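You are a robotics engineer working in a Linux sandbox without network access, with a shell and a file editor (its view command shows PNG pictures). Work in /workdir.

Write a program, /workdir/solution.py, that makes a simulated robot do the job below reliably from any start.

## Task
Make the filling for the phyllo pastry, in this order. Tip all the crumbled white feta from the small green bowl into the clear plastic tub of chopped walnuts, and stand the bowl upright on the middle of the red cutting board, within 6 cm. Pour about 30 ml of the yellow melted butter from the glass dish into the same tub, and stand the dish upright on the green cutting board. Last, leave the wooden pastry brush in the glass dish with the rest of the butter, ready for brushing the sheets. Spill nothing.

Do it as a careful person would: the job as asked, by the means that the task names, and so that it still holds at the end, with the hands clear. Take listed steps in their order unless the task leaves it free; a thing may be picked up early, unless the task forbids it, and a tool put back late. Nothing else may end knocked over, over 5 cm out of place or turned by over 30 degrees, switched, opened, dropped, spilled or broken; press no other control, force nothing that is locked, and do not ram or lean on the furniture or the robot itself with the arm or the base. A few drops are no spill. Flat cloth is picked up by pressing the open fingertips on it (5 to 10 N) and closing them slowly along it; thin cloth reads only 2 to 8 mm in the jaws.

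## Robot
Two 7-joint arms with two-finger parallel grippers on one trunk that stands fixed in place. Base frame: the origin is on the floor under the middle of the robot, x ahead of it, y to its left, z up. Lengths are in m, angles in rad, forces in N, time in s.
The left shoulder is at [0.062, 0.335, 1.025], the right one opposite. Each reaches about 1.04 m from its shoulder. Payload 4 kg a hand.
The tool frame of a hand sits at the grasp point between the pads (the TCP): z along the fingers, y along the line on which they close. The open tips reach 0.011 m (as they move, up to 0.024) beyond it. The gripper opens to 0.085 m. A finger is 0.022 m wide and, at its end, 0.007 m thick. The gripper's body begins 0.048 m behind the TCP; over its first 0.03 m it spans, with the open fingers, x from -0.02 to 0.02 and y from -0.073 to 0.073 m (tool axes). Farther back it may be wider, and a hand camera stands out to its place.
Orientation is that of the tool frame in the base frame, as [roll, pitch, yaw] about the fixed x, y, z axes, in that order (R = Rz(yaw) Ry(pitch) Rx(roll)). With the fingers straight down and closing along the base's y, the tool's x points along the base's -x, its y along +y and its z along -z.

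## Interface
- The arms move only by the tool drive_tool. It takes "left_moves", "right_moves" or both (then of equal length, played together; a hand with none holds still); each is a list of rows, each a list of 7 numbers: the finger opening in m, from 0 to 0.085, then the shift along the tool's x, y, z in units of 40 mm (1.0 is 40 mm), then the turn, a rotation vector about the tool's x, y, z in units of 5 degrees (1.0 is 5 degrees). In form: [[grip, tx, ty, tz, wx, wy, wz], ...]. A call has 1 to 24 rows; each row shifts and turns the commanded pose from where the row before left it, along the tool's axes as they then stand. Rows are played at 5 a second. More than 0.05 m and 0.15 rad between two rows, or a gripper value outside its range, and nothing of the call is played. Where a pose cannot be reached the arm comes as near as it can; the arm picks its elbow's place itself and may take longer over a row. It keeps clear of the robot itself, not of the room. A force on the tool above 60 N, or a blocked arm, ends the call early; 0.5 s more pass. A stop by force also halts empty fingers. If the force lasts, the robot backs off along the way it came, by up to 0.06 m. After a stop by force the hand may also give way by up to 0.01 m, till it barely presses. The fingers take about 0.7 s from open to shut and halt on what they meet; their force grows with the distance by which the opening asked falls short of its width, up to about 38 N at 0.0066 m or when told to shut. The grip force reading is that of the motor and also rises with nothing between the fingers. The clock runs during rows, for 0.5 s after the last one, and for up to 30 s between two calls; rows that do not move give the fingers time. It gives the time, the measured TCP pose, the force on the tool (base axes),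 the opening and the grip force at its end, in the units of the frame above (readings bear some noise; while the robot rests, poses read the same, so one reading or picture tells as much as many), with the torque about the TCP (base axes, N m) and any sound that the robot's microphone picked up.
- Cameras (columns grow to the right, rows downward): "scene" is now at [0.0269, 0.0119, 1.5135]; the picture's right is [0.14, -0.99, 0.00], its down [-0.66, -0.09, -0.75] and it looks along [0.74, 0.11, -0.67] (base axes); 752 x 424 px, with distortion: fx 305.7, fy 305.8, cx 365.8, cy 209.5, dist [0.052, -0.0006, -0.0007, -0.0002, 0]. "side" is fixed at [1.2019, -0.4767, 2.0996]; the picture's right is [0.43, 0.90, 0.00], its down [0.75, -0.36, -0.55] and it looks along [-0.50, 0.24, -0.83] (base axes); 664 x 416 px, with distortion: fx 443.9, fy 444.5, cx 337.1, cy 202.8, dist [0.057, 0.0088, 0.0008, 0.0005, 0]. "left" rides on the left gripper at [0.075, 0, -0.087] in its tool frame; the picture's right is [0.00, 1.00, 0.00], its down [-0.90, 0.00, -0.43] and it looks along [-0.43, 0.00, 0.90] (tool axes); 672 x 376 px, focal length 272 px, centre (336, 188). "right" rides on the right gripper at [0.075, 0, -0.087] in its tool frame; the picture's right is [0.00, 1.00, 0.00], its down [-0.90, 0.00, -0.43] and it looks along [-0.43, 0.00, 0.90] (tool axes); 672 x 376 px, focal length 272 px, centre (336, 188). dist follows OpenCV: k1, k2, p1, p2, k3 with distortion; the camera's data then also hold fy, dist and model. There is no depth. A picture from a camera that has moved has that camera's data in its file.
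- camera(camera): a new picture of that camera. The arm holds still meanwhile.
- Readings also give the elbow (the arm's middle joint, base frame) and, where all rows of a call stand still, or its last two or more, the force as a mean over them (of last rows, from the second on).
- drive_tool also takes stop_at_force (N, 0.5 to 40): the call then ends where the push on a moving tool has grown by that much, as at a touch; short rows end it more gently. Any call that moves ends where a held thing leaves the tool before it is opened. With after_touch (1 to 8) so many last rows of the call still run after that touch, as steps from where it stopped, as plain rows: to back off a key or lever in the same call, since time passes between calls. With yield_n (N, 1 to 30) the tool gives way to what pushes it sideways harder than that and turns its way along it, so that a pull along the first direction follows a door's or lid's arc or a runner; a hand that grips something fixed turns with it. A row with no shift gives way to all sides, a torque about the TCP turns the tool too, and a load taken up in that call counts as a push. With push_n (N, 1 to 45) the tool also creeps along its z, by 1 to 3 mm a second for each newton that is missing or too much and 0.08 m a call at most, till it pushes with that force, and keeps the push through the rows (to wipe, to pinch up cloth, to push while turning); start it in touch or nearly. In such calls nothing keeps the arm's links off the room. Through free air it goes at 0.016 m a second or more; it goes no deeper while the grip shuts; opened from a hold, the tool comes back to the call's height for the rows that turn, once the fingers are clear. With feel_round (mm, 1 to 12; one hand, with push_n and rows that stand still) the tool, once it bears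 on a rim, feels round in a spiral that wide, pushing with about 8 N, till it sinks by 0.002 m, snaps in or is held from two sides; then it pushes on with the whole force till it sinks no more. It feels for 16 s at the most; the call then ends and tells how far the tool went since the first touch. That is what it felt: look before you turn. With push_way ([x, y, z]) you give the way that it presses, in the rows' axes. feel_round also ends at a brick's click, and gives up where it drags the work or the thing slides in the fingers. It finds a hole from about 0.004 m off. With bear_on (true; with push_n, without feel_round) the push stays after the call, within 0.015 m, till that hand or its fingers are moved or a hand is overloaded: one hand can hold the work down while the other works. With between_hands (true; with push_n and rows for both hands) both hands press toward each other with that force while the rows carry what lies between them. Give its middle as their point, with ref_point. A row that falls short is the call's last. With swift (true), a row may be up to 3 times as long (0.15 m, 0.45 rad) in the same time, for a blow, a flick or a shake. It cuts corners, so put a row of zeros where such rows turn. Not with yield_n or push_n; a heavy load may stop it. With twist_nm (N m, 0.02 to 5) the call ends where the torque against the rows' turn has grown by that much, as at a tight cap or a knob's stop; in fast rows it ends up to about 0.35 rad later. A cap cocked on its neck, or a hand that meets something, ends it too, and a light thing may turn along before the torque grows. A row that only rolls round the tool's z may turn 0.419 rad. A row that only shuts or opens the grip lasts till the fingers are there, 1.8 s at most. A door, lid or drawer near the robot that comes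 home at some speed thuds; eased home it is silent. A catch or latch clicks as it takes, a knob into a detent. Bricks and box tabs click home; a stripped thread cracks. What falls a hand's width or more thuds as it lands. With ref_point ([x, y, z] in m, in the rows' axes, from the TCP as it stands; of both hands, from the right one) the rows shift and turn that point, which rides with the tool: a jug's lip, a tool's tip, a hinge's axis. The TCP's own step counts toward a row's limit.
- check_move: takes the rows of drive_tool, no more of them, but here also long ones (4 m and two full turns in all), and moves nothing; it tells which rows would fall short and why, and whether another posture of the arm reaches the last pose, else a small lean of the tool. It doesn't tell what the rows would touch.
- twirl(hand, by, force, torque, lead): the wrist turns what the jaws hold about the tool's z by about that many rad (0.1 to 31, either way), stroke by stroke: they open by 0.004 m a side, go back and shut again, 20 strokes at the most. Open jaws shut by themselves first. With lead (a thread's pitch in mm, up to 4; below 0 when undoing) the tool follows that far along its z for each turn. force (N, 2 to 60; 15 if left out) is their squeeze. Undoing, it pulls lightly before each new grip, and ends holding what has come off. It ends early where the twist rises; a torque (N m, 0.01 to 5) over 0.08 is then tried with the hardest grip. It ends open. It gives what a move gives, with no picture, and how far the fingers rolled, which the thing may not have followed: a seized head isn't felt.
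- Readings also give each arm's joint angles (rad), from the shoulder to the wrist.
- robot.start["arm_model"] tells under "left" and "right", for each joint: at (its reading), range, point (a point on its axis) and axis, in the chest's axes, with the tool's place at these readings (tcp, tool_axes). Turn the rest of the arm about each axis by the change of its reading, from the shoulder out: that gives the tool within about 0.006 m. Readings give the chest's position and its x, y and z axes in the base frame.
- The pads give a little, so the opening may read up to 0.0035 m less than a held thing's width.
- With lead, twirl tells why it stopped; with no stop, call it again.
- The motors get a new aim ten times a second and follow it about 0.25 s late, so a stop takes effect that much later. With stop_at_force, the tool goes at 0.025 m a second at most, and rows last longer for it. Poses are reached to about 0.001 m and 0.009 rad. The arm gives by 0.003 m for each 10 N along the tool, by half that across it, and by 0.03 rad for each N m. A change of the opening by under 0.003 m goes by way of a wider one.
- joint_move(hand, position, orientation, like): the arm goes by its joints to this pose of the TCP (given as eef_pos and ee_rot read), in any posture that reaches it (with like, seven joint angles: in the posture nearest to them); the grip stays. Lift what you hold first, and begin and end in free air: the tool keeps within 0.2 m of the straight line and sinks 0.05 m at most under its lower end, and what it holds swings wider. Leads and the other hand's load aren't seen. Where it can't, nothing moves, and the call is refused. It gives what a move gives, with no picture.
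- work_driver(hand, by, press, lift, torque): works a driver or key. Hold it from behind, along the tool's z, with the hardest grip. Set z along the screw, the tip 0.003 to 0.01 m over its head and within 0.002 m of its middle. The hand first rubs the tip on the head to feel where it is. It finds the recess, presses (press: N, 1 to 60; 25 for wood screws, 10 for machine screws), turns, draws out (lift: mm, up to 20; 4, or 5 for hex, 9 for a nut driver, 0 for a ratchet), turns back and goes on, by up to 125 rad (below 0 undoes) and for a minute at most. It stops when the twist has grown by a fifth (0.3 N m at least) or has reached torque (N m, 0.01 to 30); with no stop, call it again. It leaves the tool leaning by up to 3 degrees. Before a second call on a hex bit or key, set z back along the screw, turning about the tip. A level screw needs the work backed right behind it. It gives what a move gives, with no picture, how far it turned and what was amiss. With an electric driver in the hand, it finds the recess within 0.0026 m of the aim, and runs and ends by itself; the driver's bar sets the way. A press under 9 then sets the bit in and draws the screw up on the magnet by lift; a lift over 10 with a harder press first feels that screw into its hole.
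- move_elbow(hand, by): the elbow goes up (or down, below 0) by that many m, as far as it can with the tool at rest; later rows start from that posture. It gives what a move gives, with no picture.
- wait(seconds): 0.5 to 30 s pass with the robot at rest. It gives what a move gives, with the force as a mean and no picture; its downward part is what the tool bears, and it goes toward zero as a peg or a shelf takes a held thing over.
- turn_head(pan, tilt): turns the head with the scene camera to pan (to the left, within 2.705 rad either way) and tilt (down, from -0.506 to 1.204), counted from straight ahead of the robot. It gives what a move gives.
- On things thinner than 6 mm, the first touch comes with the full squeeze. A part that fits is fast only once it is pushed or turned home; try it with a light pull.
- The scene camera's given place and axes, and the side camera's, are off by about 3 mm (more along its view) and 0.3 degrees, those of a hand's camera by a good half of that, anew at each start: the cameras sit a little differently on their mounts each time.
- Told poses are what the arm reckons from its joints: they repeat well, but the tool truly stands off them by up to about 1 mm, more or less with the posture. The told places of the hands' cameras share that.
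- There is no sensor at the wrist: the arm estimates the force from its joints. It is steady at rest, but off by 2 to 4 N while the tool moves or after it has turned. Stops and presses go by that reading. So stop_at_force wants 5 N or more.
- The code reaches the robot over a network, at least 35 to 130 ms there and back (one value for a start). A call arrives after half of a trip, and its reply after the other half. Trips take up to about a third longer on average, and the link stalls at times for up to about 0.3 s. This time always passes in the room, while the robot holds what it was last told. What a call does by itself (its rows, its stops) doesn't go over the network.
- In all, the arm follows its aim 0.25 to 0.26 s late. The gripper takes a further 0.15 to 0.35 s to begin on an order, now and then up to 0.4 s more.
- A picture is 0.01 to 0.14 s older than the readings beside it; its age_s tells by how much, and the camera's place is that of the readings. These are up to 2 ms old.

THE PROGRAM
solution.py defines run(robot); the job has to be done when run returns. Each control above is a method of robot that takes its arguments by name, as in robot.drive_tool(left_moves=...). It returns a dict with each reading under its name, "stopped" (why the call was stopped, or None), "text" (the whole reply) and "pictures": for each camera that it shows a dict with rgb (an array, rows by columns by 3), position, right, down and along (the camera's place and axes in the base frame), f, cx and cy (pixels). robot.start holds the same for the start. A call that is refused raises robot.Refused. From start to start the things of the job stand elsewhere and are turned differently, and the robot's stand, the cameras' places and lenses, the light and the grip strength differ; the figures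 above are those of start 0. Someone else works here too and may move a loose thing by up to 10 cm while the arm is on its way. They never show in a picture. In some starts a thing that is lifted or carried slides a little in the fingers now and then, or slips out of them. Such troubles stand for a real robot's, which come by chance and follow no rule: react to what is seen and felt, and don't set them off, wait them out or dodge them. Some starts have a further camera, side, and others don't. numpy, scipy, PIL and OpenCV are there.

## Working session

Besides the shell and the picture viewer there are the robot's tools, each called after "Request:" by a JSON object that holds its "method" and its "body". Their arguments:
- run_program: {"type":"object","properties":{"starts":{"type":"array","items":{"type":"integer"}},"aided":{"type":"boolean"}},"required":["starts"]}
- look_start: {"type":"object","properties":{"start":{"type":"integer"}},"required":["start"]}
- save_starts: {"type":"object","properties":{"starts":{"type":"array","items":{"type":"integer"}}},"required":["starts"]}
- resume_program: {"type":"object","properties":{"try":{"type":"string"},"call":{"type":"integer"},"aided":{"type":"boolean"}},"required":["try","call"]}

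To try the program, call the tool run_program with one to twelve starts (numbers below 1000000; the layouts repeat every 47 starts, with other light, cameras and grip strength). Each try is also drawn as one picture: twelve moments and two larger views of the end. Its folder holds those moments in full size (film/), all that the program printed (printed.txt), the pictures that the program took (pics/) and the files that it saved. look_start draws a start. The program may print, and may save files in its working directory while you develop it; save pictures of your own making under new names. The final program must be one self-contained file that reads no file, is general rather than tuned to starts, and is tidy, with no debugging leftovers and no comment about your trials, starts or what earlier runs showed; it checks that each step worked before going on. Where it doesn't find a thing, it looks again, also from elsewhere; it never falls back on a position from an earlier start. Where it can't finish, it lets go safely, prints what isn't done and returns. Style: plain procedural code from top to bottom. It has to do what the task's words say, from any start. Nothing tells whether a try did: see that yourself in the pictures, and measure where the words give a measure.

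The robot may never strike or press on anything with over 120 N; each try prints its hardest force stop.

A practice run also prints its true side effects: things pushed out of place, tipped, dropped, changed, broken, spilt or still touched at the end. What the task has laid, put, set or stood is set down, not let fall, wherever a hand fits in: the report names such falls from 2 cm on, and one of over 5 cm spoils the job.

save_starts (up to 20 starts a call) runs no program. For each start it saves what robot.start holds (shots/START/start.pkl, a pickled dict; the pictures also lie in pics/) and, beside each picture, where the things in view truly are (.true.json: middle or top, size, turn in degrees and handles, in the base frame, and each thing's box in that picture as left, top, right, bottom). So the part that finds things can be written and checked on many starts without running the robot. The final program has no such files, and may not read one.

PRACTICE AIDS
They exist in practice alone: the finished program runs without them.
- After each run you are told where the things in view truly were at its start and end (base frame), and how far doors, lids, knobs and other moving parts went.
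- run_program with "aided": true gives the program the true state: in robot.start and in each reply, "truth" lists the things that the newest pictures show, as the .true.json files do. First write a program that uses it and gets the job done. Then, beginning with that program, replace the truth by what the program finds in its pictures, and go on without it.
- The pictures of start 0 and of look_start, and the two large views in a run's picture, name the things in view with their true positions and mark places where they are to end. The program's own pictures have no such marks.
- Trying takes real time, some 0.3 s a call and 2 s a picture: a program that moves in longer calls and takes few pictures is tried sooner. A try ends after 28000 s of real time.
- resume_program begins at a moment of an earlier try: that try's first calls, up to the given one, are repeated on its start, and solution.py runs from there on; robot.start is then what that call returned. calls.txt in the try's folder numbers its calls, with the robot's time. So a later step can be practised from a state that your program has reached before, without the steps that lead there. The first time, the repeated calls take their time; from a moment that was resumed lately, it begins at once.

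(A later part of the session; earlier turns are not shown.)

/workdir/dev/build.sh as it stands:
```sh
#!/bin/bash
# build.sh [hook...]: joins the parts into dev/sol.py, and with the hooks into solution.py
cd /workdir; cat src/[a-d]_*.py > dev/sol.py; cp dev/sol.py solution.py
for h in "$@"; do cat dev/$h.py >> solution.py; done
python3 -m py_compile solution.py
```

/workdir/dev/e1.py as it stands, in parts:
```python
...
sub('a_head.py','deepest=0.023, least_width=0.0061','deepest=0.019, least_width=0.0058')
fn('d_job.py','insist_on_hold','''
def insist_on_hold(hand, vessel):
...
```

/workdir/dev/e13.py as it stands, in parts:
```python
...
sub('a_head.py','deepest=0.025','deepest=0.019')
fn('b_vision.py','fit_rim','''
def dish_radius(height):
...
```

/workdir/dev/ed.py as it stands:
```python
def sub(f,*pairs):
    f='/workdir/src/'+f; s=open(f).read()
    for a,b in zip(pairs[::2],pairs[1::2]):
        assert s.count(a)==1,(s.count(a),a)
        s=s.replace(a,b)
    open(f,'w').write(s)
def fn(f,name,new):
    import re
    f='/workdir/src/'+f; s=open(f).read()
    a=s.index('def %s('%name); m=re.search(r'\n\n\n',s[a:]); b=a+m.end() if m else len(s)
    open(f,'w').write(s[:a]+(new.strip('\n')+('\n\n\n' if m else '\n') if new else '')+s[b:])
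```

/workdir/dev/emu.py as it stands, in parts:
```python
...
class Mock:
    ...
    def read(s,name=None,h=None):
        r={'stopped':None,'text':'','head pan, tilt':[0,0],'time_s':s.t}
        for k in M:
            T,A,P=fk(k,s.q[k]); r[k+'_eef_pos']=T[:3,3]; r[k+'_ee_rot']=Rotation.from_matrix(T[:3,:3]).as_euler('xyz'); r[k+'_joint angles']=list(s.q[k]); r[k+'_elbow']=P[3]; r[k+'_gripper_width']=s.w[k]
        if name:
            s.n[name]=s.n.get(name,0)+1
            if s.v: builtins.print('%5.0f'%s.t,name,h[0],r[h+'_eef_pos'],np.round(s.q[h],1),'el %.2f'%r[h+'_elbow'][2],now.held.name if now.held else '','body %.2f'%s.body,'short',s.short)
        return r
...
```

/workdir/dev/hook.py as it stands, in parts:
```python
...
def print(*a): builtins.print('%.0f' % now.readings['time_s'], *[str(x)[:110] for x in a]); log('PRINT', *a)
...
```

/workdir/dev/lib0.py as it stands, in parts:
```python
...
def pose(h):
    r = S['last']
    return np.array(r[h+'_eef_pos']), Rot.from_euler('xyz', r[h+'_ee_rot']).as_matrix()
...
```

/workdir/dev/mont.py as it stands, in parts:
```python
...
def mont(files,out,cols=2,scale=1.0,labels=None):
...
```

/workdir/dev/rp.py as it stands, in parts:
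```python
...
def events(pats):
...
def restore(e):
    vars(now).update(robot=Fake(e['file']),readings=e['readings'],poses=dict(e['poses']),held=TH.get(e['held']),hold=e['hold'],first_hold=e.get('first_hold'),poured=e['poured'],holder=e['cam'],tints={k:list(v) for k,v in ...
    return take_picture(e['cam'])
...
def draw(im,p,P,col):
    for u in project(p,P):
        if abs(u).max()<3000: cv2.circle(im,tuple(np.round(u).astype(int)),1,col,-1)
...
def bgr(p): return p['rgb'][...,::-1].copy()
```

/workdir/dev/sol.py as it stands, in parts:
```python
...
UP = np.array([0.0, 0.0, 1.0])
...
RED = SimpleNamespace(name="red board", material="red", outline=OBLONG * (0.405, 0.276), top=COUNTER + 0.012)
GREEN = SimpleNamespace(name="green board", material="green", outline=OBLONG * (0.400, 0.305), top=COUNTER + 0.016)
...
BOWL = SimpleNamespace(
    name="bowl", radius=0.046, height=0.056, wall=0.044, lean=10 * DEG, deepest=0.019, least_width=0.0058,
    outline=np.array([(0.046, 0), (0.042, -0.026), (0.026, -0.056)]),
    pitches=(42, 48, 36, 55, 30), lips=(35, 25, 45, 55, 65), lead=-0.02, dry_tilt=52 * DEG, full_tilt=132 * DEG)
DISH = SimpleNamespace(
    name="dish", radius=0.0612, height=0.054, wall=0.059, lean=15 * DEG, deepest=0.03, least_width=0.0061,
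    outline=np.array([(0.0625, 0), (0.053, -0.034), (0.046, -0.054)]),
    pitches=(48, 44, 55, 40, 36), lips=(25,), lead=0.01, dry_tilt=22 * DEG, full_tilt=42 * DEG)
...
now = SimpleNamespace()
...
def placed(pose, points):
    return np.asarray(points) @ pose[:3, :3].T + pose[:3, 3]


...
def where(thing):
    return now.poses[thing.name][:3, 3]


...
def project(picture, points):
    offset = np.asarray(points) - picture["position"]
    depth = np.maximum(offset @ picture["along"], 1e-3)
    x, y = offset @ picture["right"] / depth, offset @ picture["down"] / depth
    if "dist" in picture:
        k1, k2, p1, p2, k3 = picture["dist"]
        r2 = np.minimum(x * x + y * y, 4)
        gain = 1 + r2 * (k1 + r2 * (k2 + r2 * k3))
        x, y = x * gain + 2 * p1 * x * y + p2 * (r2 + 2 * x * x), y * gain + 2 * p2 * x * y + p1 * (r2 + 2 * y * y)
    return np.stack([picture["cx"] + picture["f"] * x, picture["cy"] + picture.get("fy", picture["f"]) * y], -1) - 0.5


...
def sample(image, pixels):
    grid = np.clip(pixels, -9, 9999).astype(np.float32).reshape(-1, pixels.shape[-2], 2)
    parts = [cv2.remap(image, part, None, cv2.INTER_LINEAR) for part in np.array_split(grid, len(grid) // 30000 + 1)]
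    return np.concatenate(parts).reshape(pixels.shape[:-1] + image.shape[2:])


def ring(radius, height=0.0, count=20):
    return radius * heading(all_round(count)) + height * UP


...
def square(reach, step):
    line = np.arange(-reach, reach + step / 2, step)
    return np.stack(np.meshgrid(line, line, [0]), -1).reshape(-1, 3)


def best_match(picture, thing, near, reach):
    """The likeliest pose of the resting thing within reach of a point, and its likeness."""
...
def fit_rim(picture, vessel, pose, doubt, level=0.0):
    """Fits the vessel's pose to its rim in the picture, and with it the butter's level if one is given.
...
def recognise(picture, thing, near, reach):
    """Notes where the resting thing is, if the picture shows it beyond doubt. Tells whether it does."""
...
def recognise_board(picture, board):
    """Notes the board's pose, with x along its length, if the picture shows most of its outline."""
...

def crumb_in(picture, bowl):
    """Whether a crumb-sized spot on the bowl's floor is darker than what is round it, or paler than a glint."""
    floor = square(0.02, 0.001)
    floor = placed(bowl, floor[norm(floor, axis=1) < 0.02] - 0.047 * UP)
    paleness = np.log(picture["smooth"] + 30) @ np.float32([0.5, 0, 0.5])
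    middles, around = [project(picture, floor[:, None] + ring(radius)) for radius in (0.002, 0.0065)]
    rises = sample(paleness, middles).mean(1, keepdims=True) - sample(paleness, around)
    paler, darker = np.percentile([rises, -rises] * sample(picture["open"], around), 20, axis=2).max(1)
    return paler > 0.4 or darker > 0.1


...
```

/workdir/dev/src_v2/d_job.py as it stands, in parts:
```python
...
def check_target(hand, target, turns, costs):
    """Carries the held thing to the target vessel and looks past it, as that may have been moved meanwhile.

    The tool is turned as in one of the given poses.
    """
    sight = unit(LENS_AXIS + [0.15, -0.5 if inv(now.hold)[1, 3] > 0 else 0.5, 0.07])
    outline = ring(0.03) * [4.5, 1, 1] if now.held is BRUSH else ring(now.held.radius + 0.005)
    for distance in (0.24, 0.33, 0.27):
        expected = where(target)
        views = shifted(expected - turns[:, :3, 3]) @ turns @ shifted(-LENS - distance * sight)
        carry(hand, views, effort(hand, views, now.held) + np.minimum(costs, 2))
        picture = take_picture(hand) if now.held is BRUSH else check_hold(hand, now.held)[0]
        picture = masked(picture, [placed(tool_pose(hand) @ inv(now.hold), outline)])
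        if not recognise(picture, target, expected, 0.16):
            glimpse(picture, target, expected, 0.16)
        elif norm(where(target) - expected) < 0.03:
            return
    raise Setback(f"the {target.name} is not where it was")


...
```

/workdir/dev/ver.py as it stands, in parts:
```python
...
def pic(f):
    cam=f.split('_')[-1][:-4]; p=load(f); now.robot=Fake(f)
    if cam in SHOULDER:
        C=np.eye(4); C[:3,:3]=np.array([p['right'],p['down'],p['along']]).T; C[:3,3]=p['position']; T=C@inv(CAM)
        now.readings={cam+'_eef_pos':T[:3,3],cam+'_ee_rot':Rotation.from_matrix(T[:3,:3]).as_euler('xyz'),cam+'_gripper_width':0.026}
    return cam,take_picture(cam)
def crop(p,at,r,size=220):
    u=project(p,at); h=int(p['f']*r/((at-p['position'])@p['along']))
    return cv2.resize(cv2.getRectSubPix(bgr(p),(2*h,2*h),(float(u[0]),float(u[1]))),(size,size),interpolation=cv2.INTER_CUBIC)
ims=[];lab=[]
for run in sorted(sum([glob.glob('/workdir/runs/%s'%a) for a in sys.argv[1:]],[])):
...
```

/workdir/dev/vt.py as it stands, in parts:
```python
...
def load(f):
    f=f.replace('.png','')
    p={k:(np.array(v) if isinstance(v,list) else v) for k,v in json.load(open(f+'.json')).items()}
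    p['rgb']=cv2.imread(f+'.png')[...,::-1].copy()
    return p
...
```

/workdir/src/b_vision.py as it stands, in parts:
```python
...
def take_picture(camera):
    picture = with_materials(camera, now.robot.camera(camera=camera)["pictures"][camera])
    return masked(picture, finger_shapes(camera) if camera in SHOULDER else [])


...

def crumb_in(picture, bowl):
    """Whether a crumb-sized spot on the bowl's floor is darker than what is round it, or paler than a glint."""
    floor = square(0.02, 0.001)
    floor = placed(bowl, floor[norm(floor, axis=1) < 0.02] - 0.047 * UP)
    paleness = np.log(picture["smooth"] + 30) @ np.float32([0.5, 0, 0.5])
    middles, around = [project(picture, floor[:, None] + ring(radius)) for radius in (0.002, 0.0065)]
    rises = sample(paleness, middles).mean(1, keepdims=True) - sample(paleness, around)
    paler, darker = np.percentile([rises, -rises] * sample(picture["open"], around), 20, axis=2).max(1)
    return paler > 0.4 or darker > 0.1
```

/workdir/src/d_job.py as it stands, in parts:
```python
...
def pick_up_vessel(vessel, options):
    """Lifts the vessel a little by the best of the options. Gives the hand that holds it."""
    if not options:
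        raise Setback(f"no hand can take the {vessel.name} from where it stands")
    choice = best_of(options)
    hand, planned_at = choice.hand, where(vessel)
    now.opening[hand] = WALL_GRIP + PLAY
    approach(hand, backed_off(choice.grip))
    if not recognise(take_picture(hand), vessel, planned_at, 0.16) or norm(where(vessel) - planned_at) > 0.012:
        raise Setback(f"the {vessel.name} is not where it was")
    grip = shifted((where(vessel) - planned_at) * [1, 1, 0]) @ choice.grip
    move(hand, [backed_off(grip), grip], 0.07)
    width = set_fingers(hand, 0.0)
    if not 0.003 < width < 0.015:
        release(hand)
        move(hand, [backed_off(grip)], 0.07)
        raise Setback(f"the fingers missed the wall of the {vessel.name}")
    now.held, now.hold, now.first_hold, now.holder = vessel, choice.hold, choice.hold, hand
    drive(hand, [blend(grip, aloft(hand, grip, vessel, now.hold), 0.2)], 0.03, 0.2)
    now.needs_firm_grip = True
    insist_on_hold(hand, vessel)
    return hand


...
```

```bash
cd /workdir/dev; export OMP_NUM_THREADS=1; ./build.sh; grep -B3 "slipped out" ../runs/0{1,2}*/log.txt | grep -v SEE | grep -v '^--' | sed 's/.*runs.//; s/log.txt//; s/\[[-0-9. ]*\] el [0-9.]*//' | cut -c1-170 | grep -B3 "the \(bowl\|dish\) slipped" | grep -v '^--' | tail -75
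```

```text
017_start0/-  58.6    drive r [0.8505, -0.3061, 1.024]  F 2 w 0.0076 37.8 IN bowl [-24.  38.  33.] tilt 1  
017_start0/-  60.6    drive r [0.85, -0.3077, 1.0865]  F 2 w 0.0 30.9 IN bowl [-82.  -5.  88.] tilt 0 stopped in row 10 (right hand): the held thing left the tool; the co
017_start0/:  63.3 PRINT Setback: the bowl slipped out of the fingers
020_start21/:  34.0 PRINT Setback: the brush slipped out of the fingers
023_start27/-  61.3    drive r [0.9442, -0.3027, 1.0225]  F 6 w 0.0075 34.0 IN bowl [-24.  37.  32.] tilt 2  
023_start27/-  63.3    drive r [0.9292, -0.3034, 1.0675]  F 4 w 0.0 27.0 IN bowl [-57.  -2.  87.] tilt 0 stopped in row 8 (right hand): the held thing left the tool; the 
023_start27/:  66.0 PRINT Setback: the bowl slipped out of the fingers
023_start27/- 166.5    drive r [0.9668, -0.1224, 1.0072]  F 5 w 0.0088 33.5 IN dish [-25. -47.  28.] tilt 4  
023_start27/- 168.5    drive r [0.9362, -0.1308, 1.0792]  F 2 w 0.0 26.3 IN dish [-77. -18.  95.] tilt 0 stopped in row 11 (right hand): the held thing left the tool; the
023_start27/: 172.1 PRINT Setback: the dish slipped out of the fingers
023_start48/- 108.3    drive l [0.7983, 0.5073, 1.0223]  F 3 w 0.0067 40.6 IN bowl [-19.  38.  39.] tilt 5  
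023_start48/- 110.3    drive l [0.7981, 0.5061, 1.11]  F 2 w 0.0 30.7 IN bowl [-78. -25. 118.] tilt 0 stopped in row 12 (left hand): the held thing left the tool; the com
023_start48/: 113.7 PRINT Setback: the bowl slipped out of the fingers
024_start48/- 211.5    check left hand would fall short: row 5, 6 (row 5: joint 6, 7 at its end (1 is at the shoulder); short by 0.09 m and 0.75 rad; another posture of t
024_start48/- 211.5    drive l [0.271, 0.1306, 1.1092]  F 5 w 0.0076 40.4 IN bowl [-23. -37.  33.] tilt 4  
024_start48/- 216.2    drive l [0.1644, 0.3155, 1.1082]  F 6 w 0.0 32.9 IN bowl [-31. -37.   6.] tilt 50 stopped in row 17 (left hand): the arm was blocked; the commanded
024_start48/: 225.3 PRINT Setback: the bowl slipped out of the fingers
024_start95/- 124.3    check left hand would fall short: row 5, 6 (row 5: joint 6, 7 at its end (1 is at the shoulder); short by 0.078 m and 0.681 rad; another posture of
024_start95/- 124.3    drive l [0.2778, 0.1419, 1.1058]  F 6 w 0.0075 35.6 IN bowl [-24. -37.  32.] tilt 1  
024_start95/- 129.1    drive l [0.1716, 0.3345, 1.117]  F 13 w 0.0 28.3 IN bowl [-304.  -15.  195.] tilt 63 stopped in row 16 (left hand): the arm was blocked; the comman
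024_start95/: 135.1 PRINT Setback: the bowl slipped out of the fingers
026_start57/:  44.1 PRINT Setback: the brush slipped out of the fingers
026_start77/-  81.3    drive r [0.5114, -0.1487, 1.1187]  F 4 w 0.004 31.4 IN bowl [-35.  32.  52.] tilt 9  
026_start77/-  84.3    drive r [0.5137, -0.146, 1.1189]  F 6 w 0.0 27.5 IN bowl [-152.  -28.  100.] tilt 110 stopped in row 10 (right hand): the held thing left the tool;
026_start77/:  87.1 PRINT Setback: the bowl slipped out of the fingers
027_start102/- 212.1    drive l [0.9204, -0.0134, 1.0084]  F 7 w 0.0096 25.4 IN dish [-24. -47.  26.] tilt 2  
027_start102/- 214.8    drive l [0.9051, -0.0091, 1.0457]  F 5 w 0.0 18.9 IN dish [-56. -49.  78.] tilt 0 stopped in row 8 (left hand): the held thing left the tool; the 
027_start102/: 217.4 PRINT Setback: the dish slipped out of the fingers
028_start49/:  32.6 PRINT Setback: the brush slipped out of the fingers
028_start70/- 251.6    drive r [0.8741, -0.0512, 1.0962]  F 5 w 0.0085 20.5 IN dish [-25.  46.  31.] tilt 4  
028_start70/- 255.6    drive r [0.6727, 0.0701, 1.1071]  F 1 w 0.0 15.6 IN dish [-106.   23.  105.] tilt 4 stopped in row 13 (right hand): the held thing left the tool; t
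028_start70/: 258.9 PRINT Setback: the dish slipped out of the fingers
028_start81/- 298.3    drive l [0.9262, 0.0871, 1.0114]  F 4 w 0.0057 21.5 IN dish [-34.  51.  48.] tilt 0  
028_start81/- 300.3    drive l [0.8901, 0.0984, 1.092]  F 1 w 0.0 17.6 IN dish [-71. -38.  95.] tilt 0 stopped in row 12 (left hand): the held thing left the tool; the co
028_start81/: 304.0 PRINT Setback: the dish slipped out of the fingers
```

```bash
cd /workdir/dev; export OMP_NUM_THREADS=1; python3 - <<'E'
import re
s=open('ver.py').read()
open('vlib.py','w').write(s[:s.index('ims=[];lab=[]')]+'''
def begin(run):
    fs=[f for f in sorted(glob.glob(run+'/pics/*.png')) if not os.path.basename(f).startswith('000')]
    vars(now).update(poses={},tints={})
    for f in fs:
        if 'scene' in f:
            p=pic(f)[1]
            for b in (RED,GREEN):
                if b.name not in now.poses: recognise_board(p,b)
    return fs
''')
E
cat > r22.py <<'E'
from vlib import *
fs=begin('/workdir/runs/031_start35'); ims=[];lab=[]
for f in fs:
    n=int(os.path.basename(f)[:3])
    if 'left' not in f or n>200: continue
    cam,p=pic(f)
    if n<168: continue
    near=np.array([0.948,0.127,0.994]); pose,s=best_match(p,DISH,near,0.16); fit=fit_rim(p,DISH,pose,(0.005,0.005,0.003,0,0))
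    ok=recognise(p,DISH,near,0.16)
    print(n,'match',1000*(pose[:3,3]-near),'%.2f'%s,'fit',1000*(fit.pose[:3,3]-near),'%.2f'%fit.strength,ok,ok and 1000*(where(DISH)-near))
    if n in (171,174):
        im=bgr(p); draw(im,p,placed(fit.pose,ring(DISH.radius,0,40)),(255,0,255)); draw(im,p,placed(pose,ring(0.043,-0.034)),(255,0,0)); ims.append(im); lab.append(str(n))
mont(ims,'m1.png',2,1,lab)
E
python3 r22.py
```

```text
171 match [1.1 3.  0. ] 0.88 fit [-0.   1.2  2.3] 0.66 True [1.  0.9 0. ]
174 match [  9.4 -39.6   0. ] 0.75 fit [  9.8 -36.3   0.2] 0.09 False False
179 match [-160. -160.    0.] 0.00 fit [-160. -160.    0.] 0.00 False False
183 match [1.9 4.5 0. ] 0.82 fit [0.3 1.1 1.2] 0.57 True [0.7 1.  0. ]
186 match [  8.6 -39.2   0. ] 0.80 fit [  7.6 -31.4   4.2] 0.10 False False
190 match [-160. -160.    0.] 0.00 fit [-160. -160.    0.] 0.00 False False
195 match [2.8 3.8 0. ] 0.83 fit [0.2 1.1 1.9] 0.58 True [0.9 0.9 0. ]
198 match [  8.4 -39.9   0. ] 0.76 fit [ 10.2 -37.5   0.1] 0.09 False False
```

```bash
cd /workdir/dev; export OMP_NUM_THREADS=1; sed -i 's/near,0.16)/near,0)/g' r22.py; python3 r22.py; cat > r23.py <<'E'
"""collect rectified bowl floors"""
from vlib import *
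out=[]
for e in events(['02[3-9]*']):
    if e['f']=='crumb_in':
        p=restore(e); out.append((e['id'],{k:p[k] for k in ('position','along','right','down','f','cx','cy')},p['smooth'].astype(np.float16),p['open']>0,p['rgb'],e['poses']['bowl']))
for run in sorted(glob.glob('/workdir/runs/03[01]*')):
    for f in begin(run):
        if 'scene' in f: continue
        p=load(f); aim=p['position']+p['along']*(1.008-p['position'][2])/p['along'][2]
        cam,p=pic(f)
        if norm((aim-where(RED))[:2])<0.05 and recognise(p,BOWL,where(RED),0.04) and norm(where(BOWL)-aim)<0.012 and abs(norm(p['position']-aim)-0.24)<0.01:
            out.append((run[-10:].replace('_start','s')+':'+os.path.basename(f)[:3],{k:p[k] for k in ('position','along','right','down','f','cx','cy')},p['smooth'].astype(np.float16),p['open']>0,p['rgb'],now.poses['bowl']))
pickle.dump(out,open('bowls.pkl','wb')); print(len(out))
E
timeout 570 python3 r23.py
```

```text
171 match [1.1 3.  0. ] 0.88 fit [-0.   1.2  2.3] 0.66 True [1.  0.9 0. ]
174 match [ 1.6 -0.4  0. ] 0.66 fit [ 3.8 -2.1 -4.3] 0.46 True [ 2.2 -1.3  0. ]
179 match [0. 0. 0.] 0.00 fit [0. 0. 0.] 0.00 False False
183 match [1.9 4.4 0. ] 0.82 fit [0.3 1.1 1.2] 0.58 True [0.7 1.1 0. ]
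186 match [ 2.3 -0.1  0. ] 0.66 fit [ 3.9 -2.3 -4.6] 0.44 True [ 2.3 -1.5  0. ]
190 match [0. 0. 0.] 0.00 fit [0. 0. 0.] 0.00 False False
195 match [2.8 3.8 0. ] 0.83 fit [0.2 1.1 1.9] 0.58 True [0.9 0.9 0. ]
198 match [ 1.8 -0.4  0. ] 0.65 fit [ 3.3 -1.9 -3.7] 0.44 True [ 2.  -1.3  0. ]
172
```

```bash
cd /workdir/dev; export OMP_NUM_THREADS=1; cat > r24.py <<'E'
from vlib import *
D=pickle.load(open('bowls.pkl','rb')); R=[]
for id,cam,sm,op,rgb,bowl in D:
    p={**cam,'smooth':sm.astype(np.float32),'open':op.astype(np.float32),'rgb':rgb}
    floor = square(0.022, 0.001); floor = placed(bowl, floor[norm(floor, axis=1) < 0.022] - 0.047 * UP)
    L=np.log(p['smooth']+30)
    middles, around = [project(p, floor[:, None] + ring(radius)) for radius in (0.002, 0.0065)]
    o=sample(p['open'],around); row=[]
    for w in ([0.5,0,0.5],[-.5,0,-.5],[1,-1,0],[1,-1.3,0.3]):
        F=L@np.float32(w); rises=sample(F,middles).mean(1,keepdims=True)-sample(F,around)
        row.append(np.percentile(rises*o,20,axis=1).max())
    R.append((id,row,crop(p,bowl[:3,3]-0.04*UP,0.035,160)))
np.set_printoptions(precision=3)
R.sort(key=lambda r:-r[1][2])
for r in R[:24]: print(r[0],np.array(r[1]))
print(np.percentile([r[1] for r in R[24:]],[50,90,100],axis=0))
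mont([r[2] for r in R[:24]],'m1.png',8,1,[r[0] for r in R[:24]])
E
python3 r24.py
```

```text
28s110:14 [0.501 0.042 0.107 0.164]
28s81:14 [0.522 0.037 0.098 0.149]
29s81:14 [0.47  0.029 0.098 0.147]
24s81:14 [0.286 0.03  0.094 0.126]
31s40:096 [0.285 0.058 0.093 0.116]
28s57:14 [0.185 0.116 0.083 0.083]
24s29:14 [0.154 0.041 0.062 0.048]
28s102:14 [0.301 0.057 0.057 0.067]
24s81:15 [0.098 0.201 0.056 0.031]
28s70:14 [0.291 0.166 0.052 0.082]
28s49:16 [0.16  0.134 0.05  0.06 ]
24s57:15 [0.429 0.039 0.049 0.111]
26s62:15 [0.423 0.036 0.048 0.108]
28s110:23 [0.451 0.028 0.047 0.139]
25s62:15 [0.4   0.045 0.042 0.106]
24s29:15 [0.126 0.159 0.042 0.012]
26s57:17 [0.389 0.044 0.041 0.095]
24s62:15 [0.41  0.035 0.04  0.1  ]
31s40:100 [ 0.125 -0.024  0.039  0.017]
0s191:098 [0.447 0.025 0.039 0.114]
28s102:15 [0.08  0.108 0.038 0.012]
27s53:22 [0.34  0.021 0.035 0.108]
28s57:24 [0.301 0.038 0.035 0.085]
26s56:14 [0.376 0.032 0.032 0.101]
[[0.136 0.025 0.013 0.033]
 [0.283 0.04  0.025 0.073]
 [0.388 0.06  0.032 0.111]]
```

View /workdir/dev/m1.png

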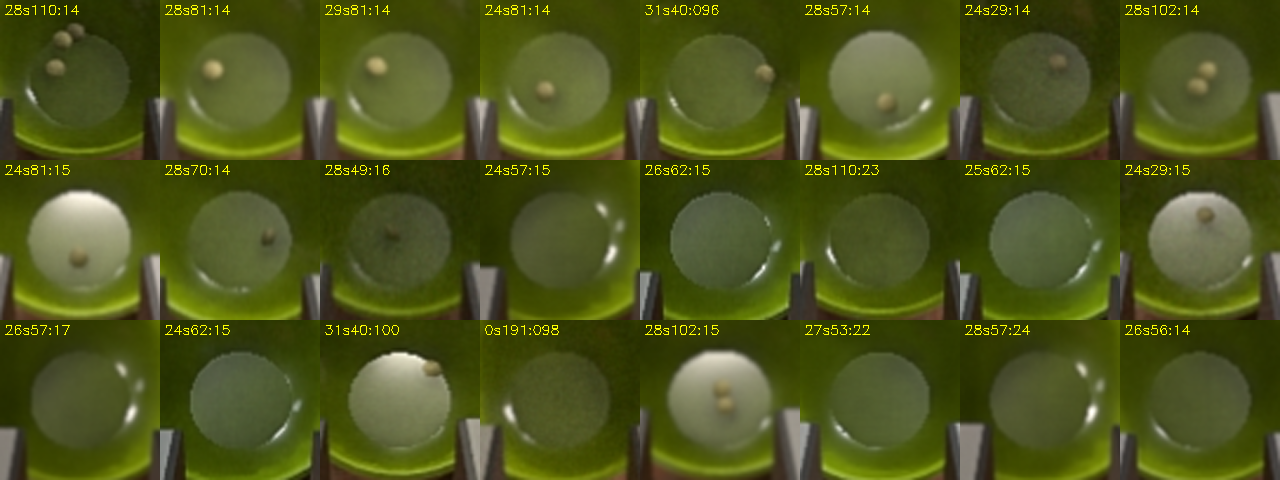

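```bash
cd /workdir/dev; export OMP_NUM_THREADS=1; cat > r25.py <<'E'
from vlib import *
D=pickle.load(open('bowls.pkl','rb'))
POS='28s110:14 28s81:14 29s81:14 24s81:14 31s40:096 28s57:14 24s29:14 28s102:14 24s81:15 28s70:14 28s49:16 24s29:15 31s40:100 28s102:15'.split()
cfg=[(k,q,r) for k in (0,0.1,0.15,0.2,0.3) for q in (20,35,50) for r in (0.0065,0.008)]; S=[]
for id,cam,sm,op,rgb,bowl in D:
    p={**cam,'smooth':sm.astype(np.float32),'open':op.astype(np.float32),'rgb':rgb}
    floor = square(0.024, 0.001); floor = placed(bowl, floor[norm(floor, axis=1) < 0.024] - 0.047 * UP)
    L=np.log(p['smooth']+30); P={r:project(p, floor[:, None] + ring(r)) for r in (0.002,0.0065,0.008)}
    V={r:sample(L,P[r]) for r in P}; O={r:sample(p['open'],P[r]) for r in P}; row=[]
    for k,q,r in cfg:
        w=np.float32([1,k-1,-k]); row.append(np.percentile(((V[0.002]@w).mean(1,keepdims=True)-V[r]@w)*O[r],q,axis=1).max())
    S.append(row)
S=np.array(S); ids=[d[0] for d in D]; pos=[ids.index(i) for i in POS]; neg=[i for i in range(len(D)) if i not in pos]
np.set_printoptions(precision=0)
for j,c in enumerate(cfg): print(c,'pos',1000*S[pos,j],'neg',1000*np.sort(S[neg,j])[-4:],ids[neg[S[neg,j].argmax()]])
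E
python3 r25.py
```

```text
(0, 20, 0.0065) pos [107.  98.  98.  94.  93.  83.  62.  57.  56.  52.  50.  42.  42.  38.] neg [58. 59. 60. 64.] 26s48:14
(0, 20, 0.008) pos [120. 114. 115. 108. 104.  91.  74.  74.  60.  57.  51.  45.  50.  45.] neg [63. 64. 64. 76.] 26s48:14
(0, 35, 0.0065) pos [111.  99. 100.  97. 100.  84.  67.  80.  59.  57.  52.  46.  48.  56.] neg [66. 68. 69. 72.] 26s48:14
(0, 35, 0.008) pos [125. 116. 117. 111. 107.  92.  84.  94.  65.  59.  54.  50.  53.  65.] neg [73. 75. 76. 81.] 26s48:14
(0, 50, 0.0065) pos [117. 100. 106.  99. 103.  85.  79.  85.  62.  60.  57.  51.  54.  60.] neg [76. 76. 80. 85.] 26s48:14
(0, 50, 0.008) pos [127. 117. 119. 113. 113.  93.  88.  96.  67.  61.  57.  56.  65.  67.] neg [79. 81. 88. 93.] 26s48:14
(0.1, 20, 0.0065) pos [89. 80. 80. 81. 75. 82. 66. 51. 66. 58. 52. 58. 59. 49.] neg [26. 28. 30. 31.] 26s48:14
(0.1, 20, 0.008) pos [99. 96. 98. 94. 81. 92. 78. 66. 71. 60. 51. 65. 64. 57.] neg [26. 29. 32. 35.] 31s39:104
(0.1, 35, 0.0065) pos [92. 81. 82. 83. 80. 83. 70. 76. 67. 61. 56. 62. 61. 66.] neg [29. 32. 33. 33.] 26s48:14
(0.1, 35, 0.008) pos [104.  97.  98.  96.  91.  92.  82.  89.  73.  63.  57.  67.  69.  75.] neg [29. 33. 33. 41.] 31s39:104
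(0.1, 50, 0.0065) pos [96. 85. 88. 85. 85. 85. 77. 78. 71. 62. 58. 64. 66. 69.] neg [32. 34. 34. 38.] 31s39:104
(0.1, 50, 0.008) pos [108.  98.  99.  97.  93.  93.  85.  91.  75.  64.  59.  69.  75.  76.] neg [32. 35. 35. 43.] 31s39:104
(0.15, 20, 0.0065) pos [78. 71. 72. 75. 56. 83. 68. 48. 70. 61. 54. 68. 58. 53.] neg [12. 13. 18. 21.] 31s39:104
(0.15, 20, 0.008) pos [88. 86. 87. 87. 58. 92. 79. 63. 76. 62. 52. 75. 68. 62.] neg [13. 15. 16. 27.] 31s39:104
(0.15, 35, 0.0065) pos [83. 72. 74. 77. 60. 84. 69. 76. 71. 62. 58. 69. 62. 70.] neg [15. 16. 20. 28.] 31s39:104
(0.15, 35, 0.008) pos [93. 87. 88. 89. 69. 93. 82. 87. 78. 63. 57. 76. 70. 80.] neg [15. 17. 17. 32.] 31s39:104
(0.15, 50, 0.0065) pos [86. 76. 80. 80. 83. 85. 76. 77. 75. 63. 61. 71. 66. 74.] neg [19. 21. 23. 34.] 31s39:104
(0.15, 50, 0.008) pos [96. 88. 89. 89. 88. 93. 83. 90. 79. 64. 61. 77. 72. 81.] neg [18. 18. 20. 36.] 31s39:104
(0.2, 20, 0.0065) pos [68. 61. 63. 69. 33. 84. 66. 46. 74. 61. 54. 75. 40. 58.] neg [12. 12. 13. 18.] 31s39:104
(0.2, 20, 0.008) pos [78. 74. 77. 77. 33. 92. 79. 61. 81. 61. 54. 82. 48. 67.] neg [11. 12. 13. 18.] 31s39:104
(0.2, 35, 0.0065) pos [73. 63. 66. 70. 55. 85. 70. 75. 76. 62. 60. 76. 57. 76.] neg [15. 15. 16. 24.] 31s39:104
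(0.2, 35, 0.008) pos [81. 76. 78. 81. 57. 93. 81. 87. 82. 63. 58. 84. 64. 85.] neg [14. 15. 15. 26.] 31s39:104
(0.2, 50, 0.0065) pos [75. 67. 72. 74. 81. 86. 75. 77. 79. 63. 62. 78. 74. 80.] neg [23. 23. 31. 35.] 28s57:23
(0.2, 50, 0.008) pos [84. 79. 80. 83. 84. 93. 83. 89. 83. 64. 63. 85. 78. 87.] neg [24. 25. 30. 31.] 31s39:104
(0.3, 20, 0.0065) pos [47. 44. 45. 53.  4. 85. 66. 43. 83. 57. 55. 88.  4. 67.] neg [12. 13. 13. 13.] 25s52:17
(0.3, 20, 0.008) pos [57. 51. 56. 61.  4. 91. 75. 57. 91. 56. 56. 95.  6. 76.] neg [12. 14. 14. 16.] 25s52:17
(0.3, 35, 0.0065) pos [53. 45. 49. 57. 50. 85. 71. 68. 86. 61. 64. 91. 61. 90.] neg [22. 23. 24. 33.] 31s35:136
(0.3, 35, 0.008) pos [ 58.  56.  59.  66.  47.  93.  79.  84.  92.  61.  61.  98.  50. 101.] neg [21. 21. 23. 23.] 26s48:14
(0.3, 50, 0.0065) pos [55. 50. 57. 64. 74. 86. 74. 74. 88. 65. 66. 93. 88. 93.] neg [52. 59. 62. 64.] 28s57:23
(0.3, 50, 0.008) pos [ 61.  61.  64.  69.  73.  94.  83.  87.  93.  66.  67.  99.  92. 104.] neg [51. 54. 56. 57.] 29s169:14
```

```bash
cd /workdir/dev; export OMP_NUM_THREADS=1; python3 - <<'E'
from ed import *
fn('b_vision.py','crumb_in','''def crumb_in(picture, bowl):
    """Whether a crumb-sized spot on the bowl's floor is warmer in colour than what is round it, as no glint is."""
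    floor = square(0.024, 0.001)
    floor = placed(bowl, floor[norm(floor, axis=1) < 0.024] - 0.047 * UP)
    warmth = np.log(picture["smooth"] + 30) @ np.float32([1, -0.8, -0.2])
    middles, around = [project(picture, floor[:, None] + ring(radius)) for radius in (0.002, 0.008)]
    rises = sample(warmth, middles).mean(1, keepdims=True) - sample(warmth, around)
    return np.percentile(rises * sample(picture["open"], around), 35, axis=1).max() > 0.038
''')
sub('d_job.py','''    if not recognise(take_picture(hand), vessel, planned_at, 0.16) or norm(where(vessel) - planned_at) > 0.012:
''','''    picture = take_picture(hand)
    seen = any(recognise(picture, vessel, planned_at, reach) for reach in (0.16, 0))
    if not seen or norm(where(vessel) - planned_at) > 0.012:
''')
E
./build.sh; diff -r src_v5 ../src; cat > r26.py <<'E'
from vlib import *
D=pickle.load(open('bowls.pkl','rb')); ims=[]
for id,cam,sm,op,rgb,bowl in D:
    p={**cam,'smooth':sm.astype(np.float32),'open':op.astype(np.float32),'rgb':rgb}
    if crumb_in(p,bowl): print(id,end=' ')
    if id.startswith('31s39'): ims.append(crop(p,bowl[:3,3]-0.03*UP,0.06,400))
mont(ims,'m1.png',2,1)
E
python3 r26.py
```

```text
diff -r src_v5/b_vision.py ../src/b_vision.py
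122c122
<             - 2 * share_of(picture, "olive", poses, np.vstack([heap, ring(0.047, -0.06)])))
---
>             - 3 * share_of(picture, "olive", poses, np.vstack([heap, ring(0.047, -0.06), around])))
285,292c285,291
<     """Whether a crumb-sized spot on the bowl's floor is darker than what is round it, or paler than a glint."""
<     floor = square(0.02, 0.001)
<     floor = placed(bowl, floor[norm(floor, axis=1) < 0.02] - 0.047 * UP)
<     paleness = np.log(picture["smooth"] + 30) @ np.float32([0.5, 0, 0.5])
<     middles, around = [project(picture, floor[:, None] + ring(radius)) for radius in (0.002, 0.0065)]
<     rises = sample(paleness, middles).mean(1, keepdims=True) - sample(paleness, around)
<     paler, darker = np.percentile([rises, -rises] * sample(picture["open"], around), 20, axis=2).max(1)
<     return paler > 0.4 or darker > 0.1
---
>     """Whether a crumb-sized spot on the bowl's floor is warmer in colour than what is round it, as no glint is."""
>     floor = square(0.024, 0.001)
>     floor = placed(bowl, floor[norm(floor, axis=1) < 0.024] - 0.047 * UP)
>     warmth = np.log(picture["smooth"] + 30) @ np.float32([1, -0.8, -0.2])
>     middles, around = [project(picture, floor[:, None] + ring(radius)) for radius in (0.002, 0.008)]
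>     rises = sample(warmth, middles).mean(1, keepdims=True) - sample(warmth, around)
>     return np.percentile(rises * sample(picture["open"], around), 35, axis=1).max() > 0.038
diff -r src_v5/d_job.py ../src/d_job.py
210c210,212
<     if not recognise(take_picture(hand), vessel, planned_at, 0.16) or norm(where(vessel) - planned_at) > 0.012:
---
>     picture = take_picture(hand)
>     seen = any(recognise(picture, vessel, planned_at, reach) for reach in (0.16, 0))
>     if not seen or norm(where(vessel) - planned_at) > 0.012:
338a341
>             print(f"Poured {BUTTER_ML - missing:.0f} ml of butter.")
24s29:14 24s29:15 24s81:14 24s81:15 28s102:14 28s102:15 28s110:14 28s49:16 28s57:14 28s70:14 28s81:14 29s81:14 31s40:096 31s40:100 
```

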